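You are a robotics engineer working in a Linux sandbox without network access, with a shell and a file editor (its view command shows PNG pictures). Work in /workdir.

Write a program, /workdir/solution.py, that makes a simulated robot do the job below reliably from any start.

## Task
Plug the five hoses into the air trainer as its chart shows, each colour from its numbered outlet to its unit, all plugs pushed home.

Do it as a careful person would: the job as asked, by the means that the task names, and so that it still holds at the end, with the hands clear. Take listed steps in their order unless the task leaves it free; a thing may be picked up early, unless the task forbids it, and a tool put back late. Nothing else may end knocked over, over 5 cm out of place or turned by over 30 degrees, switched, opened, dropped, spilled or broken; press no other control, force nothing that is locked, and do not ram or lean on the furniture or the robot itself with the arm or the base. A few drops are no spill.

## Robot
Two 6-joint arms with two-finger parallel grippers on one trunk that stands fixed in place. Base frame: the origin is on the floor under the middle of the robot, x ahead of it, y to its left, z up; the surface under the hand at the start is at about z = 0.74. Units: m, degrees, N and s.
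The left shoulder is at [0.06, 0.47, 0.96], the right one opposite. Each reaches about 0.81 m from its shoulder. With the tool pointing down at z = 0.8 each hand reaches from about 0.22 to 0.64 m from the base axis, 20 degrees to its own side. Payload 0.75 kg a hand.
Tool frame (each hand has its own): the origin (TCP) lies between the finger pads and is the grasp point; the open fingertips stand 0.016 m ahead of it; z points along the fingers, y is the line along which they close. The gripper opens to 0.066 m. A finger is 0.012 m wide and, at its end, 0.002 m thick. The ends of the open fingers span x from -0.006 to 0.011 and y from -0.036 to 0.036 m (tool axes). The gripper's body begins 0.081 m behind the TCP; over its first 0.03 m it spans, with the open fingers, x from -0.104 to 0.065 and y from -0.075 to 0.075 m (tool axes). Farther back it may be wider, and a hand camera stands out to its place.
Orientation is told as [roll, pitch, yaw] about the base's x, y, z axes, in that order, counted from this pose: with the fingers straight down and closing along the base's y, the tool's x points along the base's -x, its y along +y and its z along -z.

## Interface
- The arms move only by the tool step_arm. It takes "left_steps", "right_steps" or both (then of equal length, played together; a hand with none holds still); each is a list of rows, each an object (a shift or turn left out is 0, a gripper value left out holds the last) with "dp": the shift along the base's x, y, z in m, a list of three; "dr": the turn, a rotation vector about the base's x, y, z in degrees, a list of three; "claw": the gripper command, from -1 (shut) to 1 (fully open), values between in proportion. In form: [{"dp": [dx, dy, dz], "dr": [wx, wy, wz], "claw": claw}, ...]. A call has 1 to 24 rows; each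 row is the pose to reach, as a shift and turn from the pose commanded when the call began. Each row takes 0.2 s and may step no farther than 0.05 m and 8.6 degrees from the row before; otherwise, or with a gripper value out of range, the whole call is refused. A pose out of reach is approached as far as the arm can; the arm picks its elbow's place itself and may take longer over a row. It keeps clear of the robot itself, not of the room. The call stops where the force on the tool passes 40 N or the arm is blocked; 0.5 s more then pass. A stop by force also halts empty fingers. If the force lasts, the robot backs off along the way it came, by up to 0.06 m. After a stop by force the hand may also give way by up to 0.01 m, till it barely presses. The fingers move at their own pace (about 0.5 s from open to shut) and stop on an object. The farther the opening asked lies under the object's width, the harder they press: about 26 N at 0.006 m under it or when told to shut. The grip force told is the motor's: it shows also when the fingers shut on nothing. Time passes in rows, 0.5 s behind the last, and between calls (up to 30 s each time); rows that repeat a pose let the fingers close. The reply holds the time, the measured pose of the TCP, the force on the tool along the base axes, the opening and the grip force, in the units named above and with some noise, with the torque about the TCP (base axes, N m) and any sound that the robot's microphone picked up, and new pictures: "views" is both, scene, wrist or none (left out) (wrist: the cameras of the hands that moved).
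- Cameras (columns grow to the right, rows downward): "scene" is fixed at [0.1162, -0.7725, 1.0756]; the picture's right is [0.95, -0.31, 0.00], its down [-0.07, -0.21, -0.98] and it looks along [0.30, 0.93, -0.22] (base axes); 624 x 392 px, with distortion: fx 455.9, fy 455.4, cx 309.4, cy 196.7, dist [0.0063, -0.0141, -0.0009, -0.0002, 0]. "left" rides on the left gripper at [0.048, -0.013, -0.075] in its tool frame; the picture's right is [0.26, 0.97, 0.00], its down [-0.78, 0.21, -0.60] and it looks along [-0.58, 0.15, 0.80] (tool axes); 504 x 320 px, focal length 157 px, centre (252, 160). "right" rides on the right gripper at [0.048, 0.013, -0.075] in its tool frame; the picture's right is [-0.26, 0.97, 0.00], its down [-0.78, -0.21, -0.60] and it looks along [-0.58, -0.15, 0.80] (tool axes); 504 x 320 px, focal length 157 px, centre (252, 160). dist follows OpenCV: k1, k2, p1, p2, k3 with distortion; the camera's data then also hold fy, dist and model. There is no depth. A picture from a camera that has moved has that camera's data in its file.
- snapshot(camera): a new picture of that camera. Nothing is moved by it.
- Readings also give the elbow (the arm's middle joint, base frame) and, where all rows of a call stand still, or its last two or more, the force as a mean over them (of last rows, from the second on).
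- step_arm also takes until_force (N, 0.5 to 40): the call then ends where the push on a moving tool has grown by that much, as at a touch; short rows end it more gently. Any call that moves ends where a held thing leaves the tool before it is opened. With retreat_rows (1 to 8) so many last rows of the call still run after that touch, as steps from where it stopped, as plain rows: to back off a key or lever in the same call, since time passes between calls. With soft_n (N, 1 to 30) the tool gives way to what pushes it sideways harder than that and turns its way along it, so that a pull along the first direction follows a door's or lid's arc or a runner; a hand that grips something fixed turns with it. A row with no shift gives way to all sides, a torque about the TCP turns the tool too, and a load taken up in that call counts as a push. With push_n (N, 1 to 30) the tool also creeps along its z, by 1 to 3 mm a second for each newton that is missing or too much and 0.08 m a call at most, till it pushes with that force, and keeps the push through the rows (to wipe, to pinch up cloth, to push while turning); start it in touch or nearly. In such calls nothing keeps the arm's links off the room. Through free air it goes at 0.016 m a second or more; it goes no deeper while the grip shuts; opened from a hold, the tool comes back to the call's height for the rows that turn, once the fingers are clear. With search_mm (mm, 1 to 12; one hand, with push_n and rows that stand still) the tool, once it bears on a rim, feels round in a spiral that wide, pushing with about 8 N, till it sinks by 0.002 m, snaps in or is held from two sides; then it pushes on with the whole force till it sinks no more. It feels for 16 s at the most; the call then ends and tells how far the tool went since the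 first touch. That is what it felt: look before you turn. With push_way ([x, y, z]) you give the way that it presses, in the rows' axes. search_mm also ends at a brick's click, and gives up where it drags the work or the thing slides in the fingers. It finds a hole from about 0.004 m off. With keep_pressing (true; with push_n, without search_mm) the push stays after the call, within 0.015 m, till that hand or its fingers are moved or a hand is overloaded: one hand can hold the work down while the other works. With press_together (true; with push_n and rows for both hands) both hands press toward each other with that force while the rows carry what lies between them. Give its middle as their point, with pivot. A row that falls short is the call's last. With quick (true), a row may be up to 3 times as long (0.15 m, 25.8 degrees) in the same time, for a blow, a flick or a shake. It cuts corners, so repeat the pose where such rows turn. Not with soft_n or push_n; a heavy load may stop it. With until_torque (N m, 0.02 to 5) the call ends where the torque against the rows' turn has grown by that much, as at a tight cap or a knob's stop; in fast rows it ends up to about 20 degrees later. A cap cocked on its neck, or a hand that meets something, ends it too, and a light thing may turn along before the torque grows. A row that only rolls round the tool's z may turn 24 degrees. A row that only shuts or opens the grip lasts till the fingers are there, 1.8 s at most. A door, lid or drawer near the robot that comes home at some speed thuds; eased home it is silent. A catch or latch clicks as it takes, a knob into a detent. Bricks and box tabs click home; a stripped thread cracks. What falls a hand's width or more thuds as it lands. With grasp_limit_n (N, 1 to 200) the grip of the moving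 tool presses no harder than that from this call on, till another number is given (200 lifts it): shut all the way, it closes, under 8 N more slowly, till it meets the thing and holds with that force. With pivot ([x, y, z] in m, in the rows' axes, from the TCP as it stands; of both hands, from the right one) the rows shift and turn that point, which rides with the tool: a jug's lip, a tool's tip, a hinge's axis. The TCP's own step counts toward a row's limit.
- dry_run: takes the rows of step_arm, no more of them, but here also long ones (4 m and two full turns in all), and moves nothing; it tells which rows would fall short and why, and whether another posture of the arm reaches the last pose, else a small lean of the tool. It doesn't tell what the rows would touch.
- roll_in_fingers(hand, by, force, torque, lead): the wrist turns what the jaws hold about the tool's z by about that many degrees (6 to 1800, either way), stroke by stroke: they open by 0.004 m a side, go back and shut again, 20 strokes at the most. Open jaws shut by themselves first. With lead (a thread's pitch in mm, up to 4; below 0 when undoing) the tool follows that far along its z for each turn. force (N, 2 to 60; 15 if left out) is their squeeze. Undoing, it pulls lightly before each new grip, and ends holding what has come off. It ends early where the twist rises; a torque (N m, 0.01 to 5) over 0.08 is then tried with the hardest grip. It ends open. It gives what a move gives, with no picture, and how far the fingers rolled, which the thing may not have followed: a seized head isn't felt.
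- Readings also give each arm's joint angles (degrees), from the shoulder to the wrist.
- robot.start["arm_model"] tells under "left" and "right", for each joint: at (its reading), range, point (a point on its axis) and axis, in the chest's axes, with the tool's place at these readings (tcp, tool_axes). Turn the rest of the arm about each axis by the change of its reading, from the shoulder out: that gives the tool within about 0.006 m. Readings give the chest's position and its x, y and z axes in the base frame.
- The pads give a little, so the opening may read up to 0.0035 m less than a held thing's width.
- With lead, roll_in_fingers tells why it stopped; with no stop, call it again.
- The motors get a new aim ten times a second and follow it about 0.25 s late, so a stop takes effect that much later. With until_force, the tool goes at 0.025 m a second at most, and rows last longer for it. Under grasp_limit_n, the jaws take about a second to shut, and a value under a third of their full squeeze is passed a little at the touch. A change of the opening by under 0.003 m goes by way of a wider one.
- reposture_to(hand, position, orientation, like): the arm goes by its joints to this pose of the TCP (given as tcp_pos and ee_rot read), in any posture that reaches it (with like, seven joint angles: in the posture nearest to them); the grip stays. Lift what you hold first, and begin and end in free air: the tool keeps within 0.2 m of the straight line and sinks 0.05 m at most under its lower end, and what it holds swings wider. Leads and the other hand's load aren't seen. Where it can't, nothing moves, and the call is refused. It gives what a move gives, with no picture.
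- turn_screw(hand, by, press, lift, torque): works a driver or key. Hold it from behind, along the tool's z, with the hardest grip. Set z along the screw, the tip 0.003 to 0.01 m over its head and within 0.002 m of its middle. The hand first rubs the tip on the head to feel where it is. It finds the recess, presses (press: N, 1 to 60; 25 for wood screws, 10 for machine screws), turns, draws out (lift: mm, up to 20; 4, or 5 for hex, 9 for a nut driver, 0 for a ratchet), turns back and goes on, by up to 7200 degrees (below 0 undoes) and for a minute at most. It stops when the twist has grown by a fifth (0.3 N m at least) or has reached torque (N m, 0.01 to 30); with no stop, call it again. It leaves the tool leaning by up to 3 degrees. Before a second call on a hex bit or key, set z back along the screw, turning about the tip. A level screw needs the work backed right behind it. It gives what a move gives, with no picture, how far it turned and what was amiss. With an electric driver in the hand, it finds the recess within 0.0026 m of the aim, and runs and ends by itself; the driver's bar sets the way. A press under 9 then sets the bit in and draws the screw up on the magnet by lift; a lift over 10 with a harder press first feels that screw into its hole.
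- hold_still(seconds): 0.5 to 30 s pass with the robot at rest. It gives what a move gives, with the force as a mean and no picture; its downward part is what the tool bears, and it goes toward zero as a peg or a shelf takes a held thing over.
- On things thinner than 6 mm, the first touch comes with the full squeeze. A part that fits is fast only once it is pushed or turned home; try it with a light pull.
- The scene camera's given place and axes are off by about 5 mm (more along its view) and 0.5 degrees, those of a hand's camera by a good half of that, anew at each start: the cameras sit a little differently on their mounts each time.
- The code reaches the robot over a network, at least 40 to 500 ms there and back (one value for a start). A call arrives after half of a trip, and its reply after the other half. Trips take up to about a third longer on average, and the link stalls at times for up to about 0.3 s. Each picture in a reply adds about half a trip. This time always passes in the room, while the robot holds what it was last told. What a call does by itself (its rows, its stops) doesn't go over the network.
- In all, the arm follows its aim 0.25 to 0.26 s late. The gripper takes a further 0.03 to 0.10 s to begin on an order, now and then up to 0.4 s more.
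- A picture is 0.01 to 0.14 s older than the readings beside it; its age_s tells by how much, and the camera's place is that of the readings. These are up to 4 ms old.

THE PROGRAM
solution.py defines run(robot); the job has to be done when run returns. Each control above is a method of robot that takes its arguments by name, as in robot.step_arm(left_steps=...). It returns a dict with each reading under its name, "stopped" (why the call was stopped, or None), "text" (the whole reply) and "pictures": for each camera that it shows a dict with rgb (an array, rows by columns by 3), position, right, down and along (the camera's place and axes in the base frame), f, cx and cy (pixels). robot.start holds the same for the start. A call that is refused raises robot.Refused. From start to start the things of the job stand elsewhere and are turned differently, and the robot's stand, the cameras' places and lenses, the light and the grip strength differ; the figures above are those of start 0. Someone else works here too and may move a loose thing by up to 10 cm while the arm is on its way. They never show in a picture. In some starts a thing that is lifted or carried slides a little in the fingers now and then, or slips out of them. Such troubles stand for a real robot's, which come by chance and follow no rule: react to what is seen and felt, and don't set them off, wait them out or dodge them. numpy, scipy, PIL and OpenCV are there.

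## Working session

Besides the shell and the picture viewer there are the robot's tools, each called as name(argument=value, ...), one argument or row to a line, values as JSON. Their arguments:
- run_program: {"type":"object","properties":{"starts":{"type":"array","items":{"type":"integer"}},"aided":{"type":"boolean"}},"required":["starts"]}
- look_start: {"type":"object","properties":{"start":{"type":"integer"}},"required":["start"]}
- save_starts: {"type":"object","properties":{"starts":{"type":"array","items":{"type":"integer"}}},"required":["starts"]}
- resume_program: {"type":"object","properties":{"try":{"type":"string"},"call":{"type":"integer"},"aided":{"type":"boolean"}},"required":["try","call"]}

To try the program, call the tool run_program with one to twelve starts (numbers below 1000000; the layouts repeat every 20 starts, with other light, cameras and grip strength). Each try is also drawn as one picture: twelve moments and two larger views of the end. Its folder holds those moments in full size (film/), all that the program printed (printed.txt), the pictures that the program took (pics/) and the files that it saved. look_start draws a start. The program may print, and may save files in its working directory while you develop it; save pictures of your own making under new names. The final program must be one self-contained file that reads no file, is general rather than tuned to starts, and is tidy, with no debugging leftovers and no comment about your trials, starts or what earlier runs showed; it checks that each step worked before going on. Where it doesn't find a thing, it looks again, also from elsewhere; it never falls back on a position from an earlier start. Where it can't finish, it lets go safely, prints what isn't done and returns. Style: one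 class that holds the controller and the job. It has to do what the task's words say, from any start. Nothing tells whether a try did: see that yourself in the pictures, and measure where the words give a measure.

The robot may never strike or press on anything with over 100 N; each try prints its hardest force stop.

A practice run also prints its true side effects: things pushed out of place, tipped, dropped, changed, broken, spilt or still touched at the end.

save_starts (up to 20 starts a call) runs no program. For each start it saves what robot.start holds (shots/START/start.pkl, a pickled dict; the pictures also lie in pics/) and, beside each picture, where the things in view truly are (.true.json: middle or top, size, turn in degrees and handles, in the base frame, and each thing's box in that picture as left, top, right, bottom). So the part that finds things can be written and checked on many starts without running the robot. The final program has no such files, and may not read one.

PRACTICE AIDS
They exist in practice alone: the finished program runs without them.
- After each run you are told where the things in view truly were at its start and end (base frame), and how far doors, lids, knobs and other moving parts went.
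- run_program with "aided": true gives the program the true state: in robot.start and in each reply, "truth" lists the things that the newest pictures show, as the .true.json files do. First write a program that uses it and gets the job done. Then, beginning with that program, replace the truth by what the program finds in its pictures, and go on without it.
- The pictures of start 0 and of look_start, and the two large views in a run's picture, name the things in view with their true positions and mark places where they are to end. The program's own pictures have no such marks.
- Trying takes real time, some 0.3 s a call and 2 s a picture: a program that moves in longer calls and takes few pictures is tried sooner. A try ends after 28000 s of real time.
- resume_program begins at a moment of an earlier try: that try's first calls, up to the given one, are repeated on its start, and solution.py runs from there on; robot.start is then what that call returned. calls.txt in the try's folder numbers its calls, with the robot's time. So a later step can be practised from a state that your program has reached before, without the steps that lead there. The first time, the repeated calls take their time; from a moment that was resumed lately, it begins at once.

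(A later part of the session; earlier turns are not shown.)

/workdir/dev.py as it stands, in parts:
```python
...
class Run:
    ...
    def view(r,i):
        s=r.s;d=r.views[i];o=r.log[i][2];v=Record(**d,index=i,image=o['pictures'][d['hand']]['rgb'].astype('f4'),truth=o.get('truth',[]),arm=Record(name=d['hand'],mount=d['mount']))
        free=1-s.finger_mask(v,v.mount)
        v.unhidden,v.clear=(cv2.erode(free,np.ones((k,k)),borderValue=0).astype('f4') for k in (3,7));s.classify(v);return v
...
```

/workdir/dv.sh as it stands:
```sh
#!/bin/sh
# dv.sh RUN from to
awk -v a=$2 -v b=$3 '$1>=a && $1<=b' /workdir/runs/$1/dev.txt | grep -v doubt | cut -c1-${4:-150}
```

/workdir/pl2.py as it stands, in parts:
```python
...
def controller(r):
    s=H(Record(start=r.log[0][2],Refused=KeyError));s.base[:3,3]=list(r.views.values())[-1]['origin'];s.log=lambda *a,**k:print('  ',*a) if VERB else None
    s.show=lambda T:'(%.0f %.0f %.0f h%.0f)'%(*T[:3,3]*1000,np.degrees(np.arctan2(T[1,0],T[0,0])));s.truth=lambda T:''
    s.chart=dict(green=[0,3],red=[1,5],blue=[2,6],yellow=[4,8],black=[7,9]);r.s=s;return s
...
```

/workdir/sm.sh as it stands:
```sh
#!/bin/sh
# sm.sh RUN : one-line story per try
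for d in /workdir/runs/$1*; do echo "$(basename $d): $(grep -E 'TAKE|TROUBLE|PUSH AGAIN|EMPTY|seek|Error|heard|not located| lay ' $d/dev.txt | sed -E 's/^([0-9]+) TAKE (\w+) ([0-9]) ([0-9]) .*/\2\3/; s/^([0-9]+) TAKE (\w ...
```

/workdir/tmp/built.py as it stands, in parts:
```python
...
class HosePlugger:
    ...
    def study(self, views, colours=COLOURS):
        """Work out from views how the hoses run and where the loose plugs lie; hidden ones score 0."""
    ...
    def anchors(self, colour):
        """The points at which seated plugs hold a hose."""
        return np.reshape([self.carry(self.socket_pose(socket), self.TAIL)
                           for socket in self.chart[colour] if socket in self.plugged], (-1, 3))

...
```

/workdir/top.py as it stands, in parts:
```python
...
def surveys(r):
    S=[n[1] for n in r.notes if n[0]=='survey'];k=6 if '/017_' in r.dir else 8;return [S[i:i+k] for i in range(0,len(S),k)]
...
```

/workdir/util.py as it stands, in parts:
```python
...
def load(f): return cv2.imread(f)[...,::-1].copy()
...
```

```bash
cd /workdir && python tg.py 022_start51 022_start40 022_start42 022_start57 2>&1 | cut -c1-220; cat tg.py | head -40
```

```text
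51 432 green0 l at -91 149 23 by -150 0 t57 (-22 165 h-153) -> (-21 202 h-145)
51 463 green0 l at -81 177 17 by -140 -60 t57 (-21 202 h-145) -> (-22 187 h-151)
51 493 green0 l at -99 173 17 by -140 -60 t57 (-22 187 h-151) -> (-22 193 h-150)
51 526 green0 l at -113 180 17 by -120 -50 t57 (-22 193 h-150) -> (-23 179 h-158)
51 557 green0 l at -72 165 17 by -150 0 t57 (-23 179 h-158) -> (-23 182 h-156)
40 522 red1 r at -162 16 20 by -40 90 t0 (-141 111 h58) -> (-102 108 h44)
40 553 red1 r at -148 10 25 by -70 0 t57 (-102 108 h44) -> (-156 109 h65)
42 432 green0 l at -64 169 32 by -70 -70 t0 (-194 179 h-14) -> (-223 -17 h64)
57 322 black7 r at -102 -164 17 by -120 -50 t57 (-62 -142 h25) -> (-197 -147 h83)
"tug outcomes"
from det2 import *
import re
for d in sys.argv[1:]:
    r=Run(d);S=surveys(r);txt=open(r.dir+'/dev.txt').read()
    for m in re.finditer(r'(\d+) TAKE (\w+) (\d) tug (\w+)\n(?:.*\n){0,3}?\d+   grip 0 0.02 \[(.*?)\] cost \S+ \[(.*?)\]',txt):
        k=int(m[1]);b=[x for x in S if x[0]<=k][-1];a=[x for x in S if x[0]>k]
        if not a: continue
        f=lambda I:' '.join('(%.0f %.0f h%.0f)'%(*t[1][:2]*1000,(t[2]+180)%360-180) for t in truths(r,I) if t[0]==m[2])
        p=np.array(m[5].split(),float);g=np.array(m[6].split(),float)
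        print(d[9:],k,m[2]+m[3],m[4][0],'at %.0f %.0f %.0f'%tuple(g),'by %.0f %.0f t%.0f'%(p[0]*1000,p[1]*1000,p[-1]*57),f(b),'->',f(a[0]))
```

```bash
cd /workdir && sh dv.sh 022_start51 380 600 170 | head -70; python pl2.py 022 51:380:01 51:432:12 51:590:12 | cut -c1-200
```

```text
386   at [-0.6   0.57 -0.35] [-3.7  1.4  4.1]
386   at [-0.6   0.57 -0.35] [-3.7  1.4  4.1]
387   closed 0.0136
394 hold 0.0136 (-37.2 71.5 46.5 h-0 p-0) (-36.7 71.9 46.7 h0 p-0) true(-36.0 72.0 47.0 h181 p0)
401   aimed (0, 0) [-2.01 -0.36  0.19] [ 3.4 -5.2 -3.6]
402     push 1 [ 0.72 73.02 48.11] [-3.86  4.47  0.54] 0.0136 False 
403     push 3 [ 2.25 72.21 47.96] [-4.57  3.54  0.27] 0.0136 False 
404     push 5 [ 4.15 72.31 47.71] [-6.97  3.18  0.09] 0.0136 False 
405     push 7 [ 7.33 72.4  47.75] [-7.    1.49 -0.76] 0.0136 False 
406     push 9 [ 8.13 72.35 47.94] [-11.28   4.54   0.88] 0.0136 False 
407     push 11 [ 9.19 72.13 48.18] [-13.04   2.82   0.59] 0.0136 False 
408     push 13 [ 9.59 72.15 48.28] [-15.06   3.71   0.51] 0.0136 False 
409     push 15 [13.45 72.52 48.19] [-12.29   0.24  -1.73] 0.0136 True 
416 seat 3 green 0.58 (-12.3 72.3 48.0 h-0 p0) true(-12.0 73.0 48.0 h179 p0)
432 survey {9: 'black', 7: 'black', 8: 'yellow', 4: 'yellow', 6: 'blue', 2: 'blue', 3: 'green'} 3
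432   green 0 (-22.6 165.3 8.9 h28 p4) score 0.63 drawback -12.0 snag 0 None
432   tug green left at [-89.46 148.49  18.87] by [-150.    0.   57.] cost 9.3
432 TAKE green 0 tug left
435   grip 0 0.02 [-0.15  0.    0.    0.11  0.49  1.  ] cost 8.9 [-90.79 148.56  22.53]
440   at [-0.02 -0.39 -0.93] [0.2 0.2 1.5]
440   at [-0.02 -0.39 -0.93] [0.2 0.2 1.5]
441   closed 0.0051
463 survey {9: 'black', 7: 'black', 8: 'yellow', 4: 'yellow', 6: 'blue', 2: 'blue', 3: 'green'} 3
463   green 0 (-20.2 201.4 7.5 h33 p0) score 0.69 drawback -12.0 snag 0 None
463   tug green left at [-78.79 177.37  16.67] by [-138.58  -57.4    57.  ] cost 8.8
463 TAKE green 0 tug left
466   grip 0 0.02 [-0.14 -0.06  0.    0.04  0.5   1.  ] cost 8.7 [-81.   177.26  16.67]
470   at [-1.05  0.43 -0.13] [-1.7  2.7  0.6]
470   at [-1.05  0.43 -0.13] [-1.7  2.7  0.6]
471   closed 0.0051
493 survey {9: 'black', 7: 'black', 8: 'yellow', 4: 'yellow', 6: 'blue', 2: 'blue', 3: 'green'} 3
493   green 0 (-21.9 186.2 8.4 h31 p5) score 0.78 drawback -12.0 snag 0 None
493   tug green left at [-100.8   171.79   16.67] by [-138.58  -57.4    57.  ] cost 9.7
493 TAKE green 0 tug left
496   grip 0 0.02 [-0.14 -0.06  0.    0.07  0.49  1.  ] cost 9.5 [-98.57 173.08  16.67]
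501   at [ 0.49 -1.44  1.13] [-1.   1.2  1.5]
503   at [-0.51  0.37  0.03] [ 0.64 -0.07  1.7 ]
504   closed 0.0051
526 survey {9: 'black', 7: 'black', 8: 'yellow', 4: 'yellow', 6: 'blue', 2: 'blue', 3: 'green'} 3
526   green 0 (-22.2 192.6 8.5 h28 p5) score 0.74 drawback -12.0 snag 0 None
526   tug green left at [-116.91  180.09   16.67] by [-115.48  -47.84   57.  ] cost 9.6
526 TAKE green 0 tug left
529   grip 0 0.02 [-0.12 -0.05  0.    0.08  0.49  1.  ] cost 9.6 [-112.78  179.84   16.67]
534   at [ 0.73 -1.82 -0.01] [-2.3  3.7  1.1]
534   at [ 0.73 -1.82 -0.01] [-2.3  3.7  1.1]
535   closed 0.0051
557 survey {9: 'black', 7: 'black', 8: 'yellow', 4: 'yellow', 6: 'blue', 2: 'blue', 3: 'green'} 3
557   green 0 (-23.4 178.5 8.4 h24 p5) score 0.82 drawback -12.0 snag 0 left t33 o0.021 s0 cost 21.9
557   tug green left at [-74.31 163.05  16.11] by [-150.      0.     60.97] cost 10.6
557 TAKE green 0 tug left
560   grip 0 0.02 [-0.15  0.    0.    0.05  0.5   1.  ] cost 10.3 [-72.08 165.01  16.67]
566   at [-1.13 -2.08  0.21] [-2.5  1.4  3. ]
566   at [-1.13 -2.08  0.21] [-2.5  1.4  3. ]
567   closed 0.0051
589 survey {9: 'black', 7: 'black', 8: 'yellow', 4: 'yellow', 6: 'blue', 2: 'blue', 3: 'green'} 3
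589   green 0 (-23.0 181.8 7.9 h23 p2) score 0.81 drawback -12.0 snag 0 left t33 o0.021 s0 cost 12.2
589 TAKE green 0 0 left
593 again (-22.9 182.8 9.1 h21 p4) 0.83
593 refined (-25.1 180.6 7.8 h23 p-1) true(-24.8 181.2 7.0 h204 p0)
593   grip 33 0.021 0 cost 11.1 [-35.23 179.32  18.79]
600   at [-1.65 -3.53 -0.17] [-12.1   3.3   9.2]
51:380:01 4.2s 0.1s ('green', 0, 'left', 'cost 3.7', 0, '(-54 179 9 h40)', False)
51:432:12 3.4s 0.6s ('green', 0, 'left', 'cost 9.1', 'tug', '(-23 165 9 h28)', array([-0.15,  0.  ,  1.  ]))
51:590:12 3.5s 0.5s ('green', 0, 'left', 'cost 8.9', 'tug', '(-23 182 8 h24)', array([-0.14, -0.06,  1.  ]))
```

View /workdir/tmp/m.png

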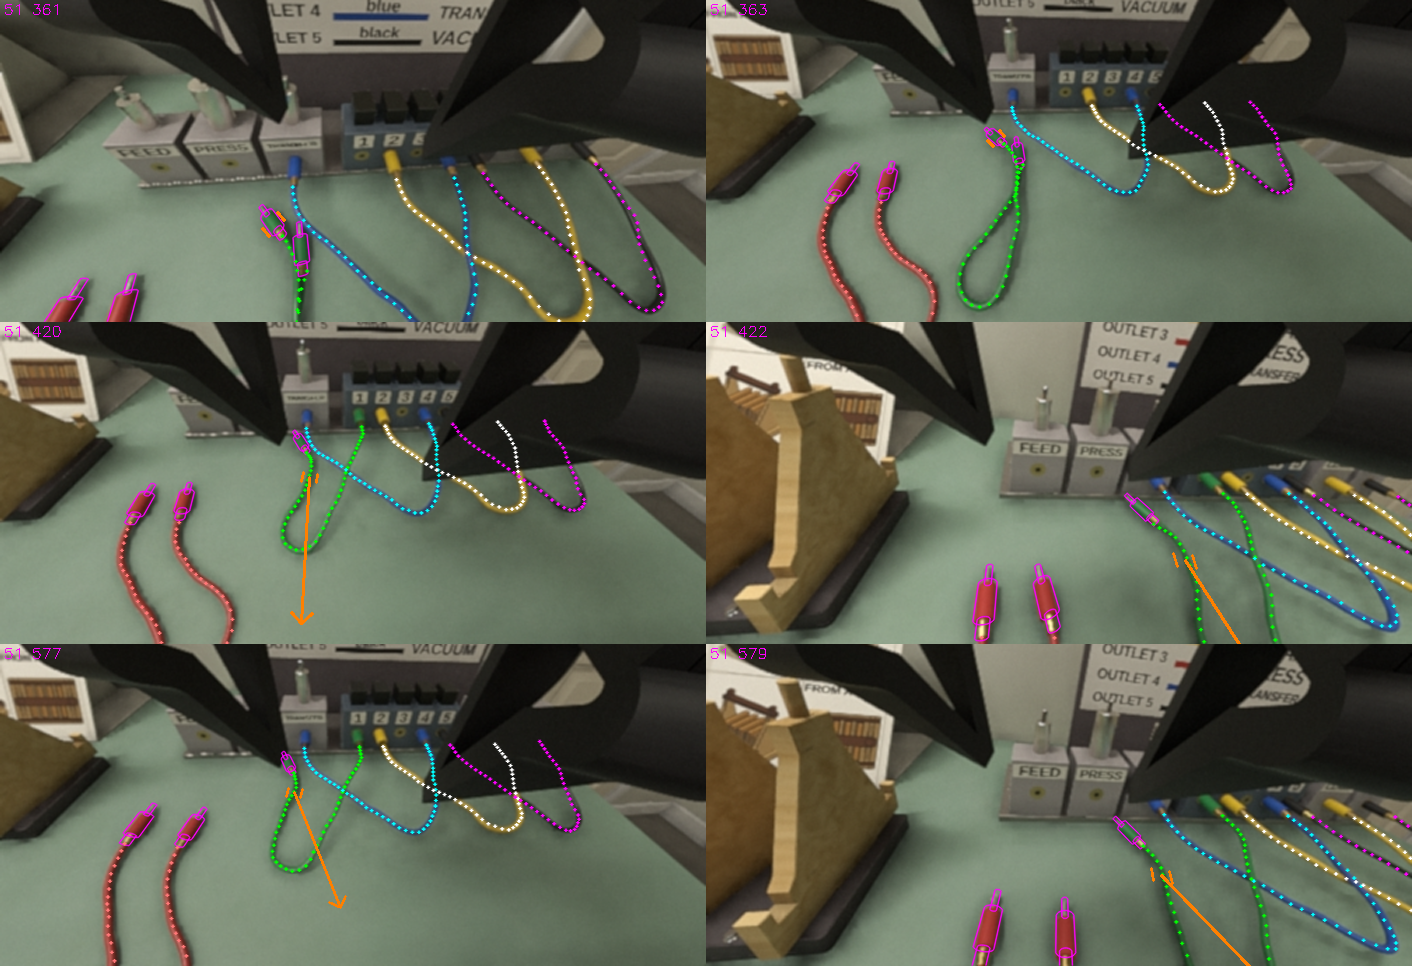

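```bash
cd /workdir && L=$(grep -l " tug " runs/019*/dev.txt runs/02*/dev.txt | xargs grep -l "TAKE.* tug " | sed 's#runs/##; s#/dev.txt##'); cat > tg2.py <<'E'
"tug outcomes with hose shapes -> tmp/tugs.pkl"
from pl2 import *
import re,pickle
out=[]
for d in sys.argv[1:]:
    try: r=Run(d)
    except Exception as e: print(d,'no log');continue
    s=controller(r);S=surveys(r);txt=open(r.dir+'/dev.txt').read()
    for m in re.finditer(r'(\d+) TAKE (\w+) (\d) tug (\w+)\n(?:.*\n){0,3}?\d+   grip 0 0.02 \[(.*?)\] cost \S+ \[(.*?)\]\n(?:.*\n){0,2}?\d+   closed 0.00[3-9]',txt):
        k=int(m[1]);b=[x for x in S if x[0]<=k][-1];a=[x for x in S if x[0]>k]
        if not a: continue
        st=[]
        for I in (b,a[0]):
            V=[r.view(i) for i in I];s.plugged=V[0].plugged;s.plugs=[];s.study(V,[m[2]]);st.append(s.plugs)
        if len(st[0])!=1 or len(st[1])!=1: continue
        p=np.array(m[5].split(),float);g=np.array(m[6].split(),float)/1000
        A,B=st[0][0],st[1][0];anc=s.anchors(m[2])[0]
        out.append(dict(name='%s %d %s'%(d[:3]+'_'+d[9:],k,m[2]+m[3]),pull=p,grip=g,before=A.pose,after=B.pose,hb=A.hose,ha=B.hose,anchor=anc,sc=(A.score,B.score)))
        f=lambda P:'%s bend(%.0f %.0f)'%(s.show(P.pose),*P.hose[len(P.hose)//2,:2]*1000)
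        print(out[-1]['name'],'anc %.0f'%(anc[1]*1000),'at %.0f %.0f'%tuple(g[:2]*1000),'by %.0f %.0f t%.0f'%(p[0]*1000,p[1]*1000,p[-1]*57 if len(p)>3 else 0),f(A),'->',f(B),'%.1f %.1f'%(A.score,B.score))
pickle.dump(out,open('tmp/tugs.pkl','wb'))
E
python tg2.py $L 2>&1 | cut -c1-200
```

```text
019_12 212 yellow4 anc -152 at -165 -73 by -60 0 t0 (-142 -32 8 h57) bend(-164 -220) -> (-105 -33 10 h42) bend(-168 -207) 0.4 0.3
019_2 451 yellow4 anc -152 at -143 -71 by -60 0 t0 (-110 -35 8 h44) bend(-172 -214) -> (-184 -26 7 h77) bend(-172 -214) 0.3 0.7
019_6 324 yellow4 anc -152 at -159 -95 by -60 0 t0 (-134 -47 8 h57) bend(-154 -234) -> (-160 -47 8 h66) bend(-152 -237) 0.4 0.4
019_7 611 green0 anc 72 at -154 46 by 20 -60 t0 (-68 173 8 h37) bend(-164 20) -> (-132 155 10 h57) bend(-152 -27) 0.7 0.7
020_1 367 yellow8 anc 36 at -96 -34 by -90 -40 t0 (-27 -43 8 h-30) bend(-184 -31) -> (-32 -39 8 h-12) bend(-188 -25) 0.7 0.7
020_1 399 yellow8 anc 36 at -107 -52 by -70 -30 t0 (-32 -39 8 h-12) bend(-188 -25) -> (-39 -8 9 h11) bend(-184 -31) 0.7 0.7
020_1 485 yellow8 anc 36 at -54 -81 by -120 0 t0 (-24 -142 12 h-77) bend(-139 -63) -> (-241 -9 12 h179) bend(-143 -52) 0.7 0.8
020_10 459 green3 anc 303 at -117 216 by -70 -30 t0 (-33 194 9 h-36) bend(-186 235) -> (-43 264 8 h15) bend(-180 226) 0.6 0.8
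020_17 104 green3 anc 303 at -85 211 by -90 40 t0 (-21 187 8 h-36) bend(-174 217) -> (-132 155 8 h-79) bend(-201 295) 0.7 0.8
020_17 617 black7 anc -232 at -97 -163 by -40 -40 t0 (-60 -144 9 h20) bend(-155 -301) -> (-85 -118 8 h41) bend(-159 -291) 0.5 0.5
020_17 655 black7 anc -232 at -120 -153 by -70 -30 t0 (-85 -118 8 h41) bend(-159 -291) -> (-182 -139 8 h75) bend(-137 -328) 0.5 0.6
020_18 635 red1 anc 0 at -82 36 by -60 0 t0 (-24 31 8 h-10) bend(-190 -20) -> (-96 116 8 h50) bend(-180 -52) 0.5 0.7
020_4 359 blue2 anc -36 at -167 -102 by -20 -60 t0 (-65 -25 11 h49) bend(-187 -73) -> (-72 -26 11 h48) bend(-186 -79) 0.3 0.4
020_4 399 blue2 anc -36 at -162 -106 by -70 70 t0 (-72 -26 11 h50) bend(-186 -79) -> (-95 -60 11 h4) bend(-191 -65) 0.4 0.8
020_4 720 blue2 anc -36 at -191 -1 by -40 -20 t0 (-95 -66 9 h8) bend(-192 -72) -> (-115 -67 9 h11) bend(-188 -78) 0.8 0.8
021_20 619 red1 anc 0 at -160 8 by -20 40 t28 (-142 108 8 h57) bend(-160 -78) -> (-146 109 8 h64) bend(-159 -78) 0.5 0.5
021_20 651 red1 anc 0 at -163 22 by -50 50 t0 (-146 109 8 h63) bend(-159 -78) -> (-122 102 11 h38) bend(-159 -75) 0.5 0.4
021_20 690 red1 anc 0 at -153 -12 by -20 40 t28 (-121 102 11 h39) bend(-159 -75) -> (-134 111 9 h50) bend(-161 -74) 0.4 0.4
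021_20 728 red1 anc 0 at -157 -34 by -50 50 t0 (-134 111 9 h50) bend(-161 -74) -> (-144 104 3 h67) bend(-161 -78) 0.4 0.0
021_20 768 red1 anc 0 at -166 -46 by -20 40 t28 (-144 104 3 h67) bend(-161 -78) -> (-179 119 9 h70) bend(-167 -66) 0.0 0.8
021_21 224 black9 anc -72 at -84 -181 by -100 0 t-57 (-19 -214 11 h-41) bend(-175 -159) -> (-162 -244 9 h-91) bend(-201 -84) 0.7 0.7
021_23 209 yellow4 anc -152 at -159 -69 by -30 30 t28 (-136 -42 8 h53) bend(-163 -229) -> (-150 -27 7 h61) bend(-166 -214) 0.4 0.4
021_33 222 black7 anc -232 at -129 -171 by -100 0 t28 (-90 -134 9 h37) bend(-151 -311) -> (-194 -136 8 h79) bend(-149 -311) 0.5 0.7
021_33 526 blue2 anc -36 at -262 -36 by 50 120 t-57 (-355 -51 -15 h-171) bend(-191 -32) -> (-183 76 10 h68) bend(-167 -77) 0.0 0.8
021_38 677 red1 anc 0 at -173 -67 by -40 90 t57 (-35 -27 11 h11) bend(-192 -31) -> (-60 6 47 h-32) bend(-198 44) 0.0 0.7
022_40 522 red1 anc 0 at -162 16 by -40 90 t0 (-143 110 9 h60) bend(-159 -76) -> (-102 107 8 h44) bend(-164 -68) 0.7 0.7
022_40 553 red1 anc 0 at -148 10 by -70 0 t57 (-102 107 8 h44) bend(-164 -68) -> (-155 107 9 h60) bend(-159 -80) 0.7 0.8
022_42 432 green0 anc 72 at -64 169 by -70 -70 t0 (-190 180 10 h163) bend(-59 168) -> (-221 -15 9 h-114) bend(-178 42) 0.9 0.9
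022_43 592 red5 anc 228 at -151 213 by -40 90 t57 (-78 214 9 h-106) bend(-171 182) -> (-105 255 9 h-78) bend(-172 177) 0.7 0.7
022_43 659 red5 anc 228 at -93 287 by -110 -110 t0 (-96 241 10 h-98) bend(-172 188) -> (-96 254 10 h-46) bend(-161 160) 0.5 0.6
022_43 691 red5 anc 228 at -123 285 by -110 -110 t-28 (-96 253 10 h-54) bend(-161 160) -> (-73 237 10 h-76) bend(-168 185) 0.6 0.6
022_51 432 green0 anc 72 at -91 149 by -150 0 t57 (-22 165 9 h30) bend(-178 144) -> (-20 201 7 h33) bend(-174 150) 0.6 0.7
022_51 463 green0 anc 72 at -81 177 by -140 -60 t57 (-20 201 8 h33) bend(-174 150) -> (-22 186 9 h31) bend(-182 144) 0.7 0.8
022_51 493 green0 anc 72 at -99 173 by -140 -60 t57 (-22 187 8 h31) bend(-182 144) -> (-22 193 8 h28) bend(-169 145) 0.8 0.7
022_51 526 green0 anc 72 at -113 180 by -120 -50 t57 (-22 193 9 h30) bend(-169 145) -> (-23 179 8 h24) bend(-180 146) 0.7 0.8
022_51 557 green0 anc 72 at -72 165 by -150 0 t57 (-24 179 8 h24) bend(-180 146) -> (-23 182 8 h24) bend(-181 145) 0.8 0.8
022_57 322 black7 anc -232 at -102 -164 by -120 -50 t57 (-62 -142 9 h21) bend(-152 -302) -> (-197 -150 8 h80) bend(-133 -332) 0.5 0.8
```

```bash
cd /workdir && cat > tg3.py <<'E'
import pickle,numpy as np
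T=pickle.load(open('tmp/tugs.pkl','rb'))
SY=np.array([302.9, 227.9, 152.95, 72, 36, 0, -36, -72, -152, -232])/1000
ang=lambda a,b:np.degrees(np.arctan2(a[0]*b[1]-a[1]*b[0],a[:2]@b[:2]))
for t in T:
    if min(t['sc'])==0 or '_43' in t['name'] or '_42' in t['name']: continue
    side=np.sign(SY[int(t['name'][-1])]-t['anchor'][1]);b=t['hb'][len(t['hb'])//2];g=t['grip'];e=g+t['pull'][:3];c0,c1=t['before'][:3,3],t['after'][:3,3]
    n=lambda v:np.linalg.norm(v[:2])*1000
    print('%-22s lean %4.0f th0 %4.0f | r %3.0f -> %3.0f thp %4.0f turn %3.0f | swing %4.0f R %3.0f -> %3.0f'%(t['name'],side*(b[1]-t['anchor'][1])*1000,side*ang(np.array([1,0,0]),c0-b),n(g-b),n(e-b),side*ang(g-b,e-b),side*t['pull'][-1]*57 if len(t['pull'])>3 else 0,side*ang(c0-b,c1-b),n(c0-b),n(c1-b)))
E
python tg3.py | sort -k5 -n
```

```text
019_6 324 yellow4      lean  -82 th0   84 | r 139 -> 153 thp   23 turn   0 | swing    8 R 188 -> 187
021_33 222 black7      lean  -79 th0   71 | r 142 -> 160 thp   38 turn  28 | swing   33 R 187 -> 180
021_20 619 red1        lean  -78 th0   85 | r  85 -> 127 thp    9 turn  28 | swing    1 R 186 -> 187
021_20 651 red1        lean  -78 th0   86 | r 100 -> 159 thp   18 turn   0 | swing   -8 R 188 -> 184
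021_23 209 yellow4     lean  -77 th0   82 | r 160 -> 191 thp    9 turn  28 | swing    4 R 189 -> 202
022_40 522 red1        lean  -76 th0   85 | r  92 -> 187 thp   11 turn   0 | swing  -12 R 186 -> 191
021_20 690 red1        lean  -75 th0   78 | r  63 -> 104 thp   13 turn  28 | swing    4 R 181 -> 187
022_57 322 black7      lean  -70 th0   61 | r 147 -> 113 thp   58 turn  57 | swing   46 R 183 -> 158
020_17 617 black7      lean  -69 th0   59 | r 150 -> 100 thp   12 turn   0 | swing   10 R 184 -> 196
019_12 212 yellow4     lean  -68 th0   83 | r 147 -> 159 thp   22 turn   0 | swing  -11 R 189 -> 196
022_40 553 red1        lean  -68 th0   71 | r  80 ->  95 thp   46 turn  57 | swing   17 R 185 -> 175
019_2 451 yellow4      lean  -62 th0   71 | r 146 -> 147 thp   24 turn   0 | swing   23 R 189 -> 188
020_17 655 black7      lean  -59 th0   67 | r 143 -> 112 thp   32 turn   0 | swing   32 R 188 -> 154
019_7 611 green0       lean  -52 th0   58 | r  27 ->  46 thp -119 turn   0 | swing   19 R 181 -> 139
020_4 399 blue2        lean  -43 th0   25 | r  37 ->  63 thp -174 turn   0 | swing  -13 R 125 ->  92
020_4 359 blue2        lean  -37 th0   22 | r  35 ->  89 thp  -35 turn   0 | swing    1 R 131 -> 124
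020_4 720 blue2        lean  -36 th0    4 | r  71 ->  65 thp   38 turn   0 | swing    1 R  97 ->  77
020_18 635 red1        lean  -20 th0   17 | r 122 ->  74 thp   22 turn   0 | swing   39 R 174 -> 166
020_1 399 yellow8      lean   61 th0    5 | r  85 ->  59 thp   61 turn   0 | swing  -12 R 156 -> 149
020_1 367 yellow8      lean   67 th0    5 | r  88 ->  43 thp   91 turn   0 | swing   -1 R 157 -> 152
020_10 459 green3      lean   67 th0   15 | r  72 ->  49 thp   75 turn   0 | swing  -27 R 159 -> 146
022_51 432 green0      lean   72 th0    8 | r  87 ->  63 thp  173 turn  57 | swing   12 R 157 -> 168
022_51 493 green0      lean   72 th0   15 | r  88 ->  65 thp -170 turn  57 | swing    2 R 165 -> 167
022_51 526 green0      lean   73 th0   18 | r  67 ->  65 thp  162 turn  57 | swing   -5 R 155 -> 150
022_51 557 green0      lean   74 th0   12 | r 109 ->  47 thp  145 turn  57 | swing    1 R 160 -> 161
022_51 463 green0      lean   78 th0   18 | r  97 ->  57 thp -161 turn  57 | swing   -5 R 162 -> 156
020_17 104 green3      lean   86 th0   11 | r  89 ->  34 thp  -95 turn   0 | swing   45 R 156 ->  75
021_21 224 black9      lean   87 th0   20 | r  94 ->  24 thp   99 turn  57 | swing   62 R 166 ->  87
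020_1 485 yellow8      lean   99 th0   35 | r  87 ->  40 thp  140 turn   0 | swing  174 R 139 -> 115
```

```bash
cd /workdir && sh dv.sh 022_start51 370 382 170; for d in 020_start11 021_start31 020_start1 021_start21 020_start10 022_start50; do echo $d; sh sm.sh $d | head -1 | cut -c1-330; done; V=1 python pl2.py 022 51:380 | cut -c1-200
```

```text
375 survey {9: 'black', 7: 'black', 8: 'yellow', 4: 'yellow', 6: 'blue', 2: 'blue'} 4
375   green 0 (-83.2 144.6 8.2 h10 p4) score 0.59 drawback 0.0 snag 0 left t33 o0.030 s0 cost 12.2
375   tug green left at [-167.12  163.78   16.67] by [-53.03  53.03   0.  ] cost 8.6
375   green 3 (-54.0 178.6 9.3 h41 p-9) score 0.69 drawback 4.0 snag 0 left t26 o0.021 s3 cost 3.5
375 TAKE green 3 3 left
379 again (-54.4 179.5 9.3 h40 p-10) 0.70
379 refined (-55.5 177.1 8.7 h40 p-6) true(-55.5 177.7 8.2 h222 p-7)
379   grip 26 0.021 3 cost 3.3 [-61.04 176.21  19.34]
020_start11
020_start11: black7;black9;green0;green3;yellow8;yellow4;blue6;blue2;463:red5-tug;red5;red1;
021_start31
021_start31: black9;black7;yellow8;yellow4;blue6;blue2;350:green0-tug;380:green0-None;lay;416:green0-None;lay;green0;green3;red5;red1;
020_start1
020_start1: green0;green3;blue2;blue6;lay;246 seat 6 blue EMPTY 0.01;blue6;yellow4;367:yellow8-tug;399:yellow8-tug;yellow8;469 seat 8 yellow EMPTY 0.04;485:yellow8-tug;yellow8;524 not located;524 TROUBLE the yellow plug isn't where it was seen;yellow8;    self.log("TAKE", grip.plug.colour, grip.plug.socket, getattr(grip, "socket
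021_start21
021_start21: black7;111 seek black [-0.07 -0.06  0.  ];black9;123 TROUBLE the fingers stand 0.0000 m apart and have no proper hold;black9;153 TROUBLE the fingers stand 0.0000 m apart and have no proper hold;black9;208 seat 9 black EMPTY 0.09;224:black9-tug;black9;259 not located;yellow8;yellow4;blue6;blue2;green3;green0;red5;red
020_start10
020_start10: blue2;blue6;yellow4;yellow8;lay;yellow8;black7;black9;green0;459:green3-tug;green3;red5;red1;
022_start50
022_start50: black9;black7;blue6;blue2;yellow4;yellow8;347 PUSH AGAIN 8 0.0094;green3;green0;red5;red1;
     green 0 (-54 179 9 h40) score 0.70 drawback 0.0 snag 0 left t33 o0.021 s0 cost 3.7
51:380 5.3s 0.1s ('green', 0, 'left', 'cost 3.7', 0, '(-54 179 9 h40)', False)
```

```bash
cd /workdir && V=1 python pl2.py 022 54:553:12 42:432:12 42:370:12 | cut -c1-200; sh dv.sh 022_start42 430 470 170;  sh dv.sh 022_start54 550 570 170
```

```text
     green 0 (-185 121 8 h-150) score 0.91 drawback -12.0 snag 0 left t20 o0.030 sNone cost 16.7
     tug green left at [-181.49  131.94   54.14] by [  0.  75. -57.] cost 9.2
54:553:12 2.5s 0.7s ('green', 0, 'left', 'cost 9.2', 'tug', '(-185 121 8 h-150)', array([ 0.  ,  0.07, -1.  ]))
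     swap green 0 [0]
     green 0 (-190 181 10 h163) score 0.94 drawback -12.0 snag 20 left t33 o0.030 s0 cost 12.6
     tug green left at [-61.87 168.5   29.86] by [-88.39 -88.39   0.  ] cost 11.1
42:432:12 3.9s 0.7s ('green', 0, 'left', 'cost 11.1', 'tug', '(-190 181 10 h163)', array([-0.09, -0.09,  0.  ]))
     swap green 0 [0, 3]
     swap green 3 [0, 3]
     green 3 (-214 146 9 h141) score 0.94 drawback 0.0 snag 0 left t20 o0.030 s3 cost 1.1
42:370:12 4.7s 0.2s ('green', 3, 'left', 'cost 1.1', 3, '(-214 146 9 h141)', False)
432 survey {9: 'black', 7: 'black', 8: 'yellow', 4: 'yellow', 6: 'blue', 2: 'blue', 3: 'green'} 3
432   swap green 0 [0]
432   green 0 (-189.8 180.5 9.8 h163 p-13) score 0.94 drawback -12.0 snag 20 left t33 o0.030 s0 cost 12.5
432   tug green left at [-61.87 168.5   29.86] by [-70.71 -70.71   0.  ] cost 10.8
432 TAKE green 0 tug left
435   grip 0 0.02 [-0.07 -0.07  0.    0.    0.    0.  ] cost 10.8 [-63.63 168.64  31.95]
440   at [-0.81  0.24 -0.21] [-2.2  2.3  1.2]
440   at [-0.81  0.24 -0.21] [-2.2  2.3  1.2]
441   closed 0.0051
463 survey {9: 'black', 7: 'black', 8: 'yellow', 4: 'yellow', 6: 'blue', 2: 'blue', 3: 'green'} 3
463   green 0 (-220.7 -15.1 8.6 h-114 p-6) score 0.91 drawback -12.0 snag 0 left t33 o0.030 s0 cost 12.5
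463   tug green left at [-207.96   14.78   29.02] by [  0. 150. -57.] cost 11.0
463 TAKE green 0 0 left
466 not located
466 again (-221.9 -15.8 8.8 h-115 p4) 0.89
466 refined (-220.5 -15.1 7.5 h-117 p4) true(-222.1 -15.2 7.9 h64 p2)
466   grip 33 0.03 0 cost 12.9 [-217.26   -8.56   18.8 ]
470   at [ 0.08 -1.34  1.42] [-1.   1.9  2. ]
553 survey {9: 'black', 7: 'black', 8: 'yellow', 4: 'yellow', 6: 'blue', 2: 'blue', 5: 'red', 1: 'red', 3: 'green'} 1
553   green 0 (-185.7 120.3 8.0 h-151 p-2) score 0.91 drawback -12.0 snag 0 left t20 o0.030 sNone cost 16.6
553   tug green left at [-181.49  131.94   54.14] by [  0.  75. -57.] cost 9.1
553 TAKE green 0 tug left
557   grip 0 0.02 [-0.03  0.07  0.   -0.    0.   -1.  ] cost 9.1 [-156.28  131.89   56.68]
563   at [ 0.07  1.47 -1.41] [-1.2  2.7  0.6]
565   at [ 0.04  0.52 -1.06] [-1.6  1.9  1.4]
566   closed 0.0
566 TROUBLE the fingers stand 0.0000 m apart and have no proper hold
```

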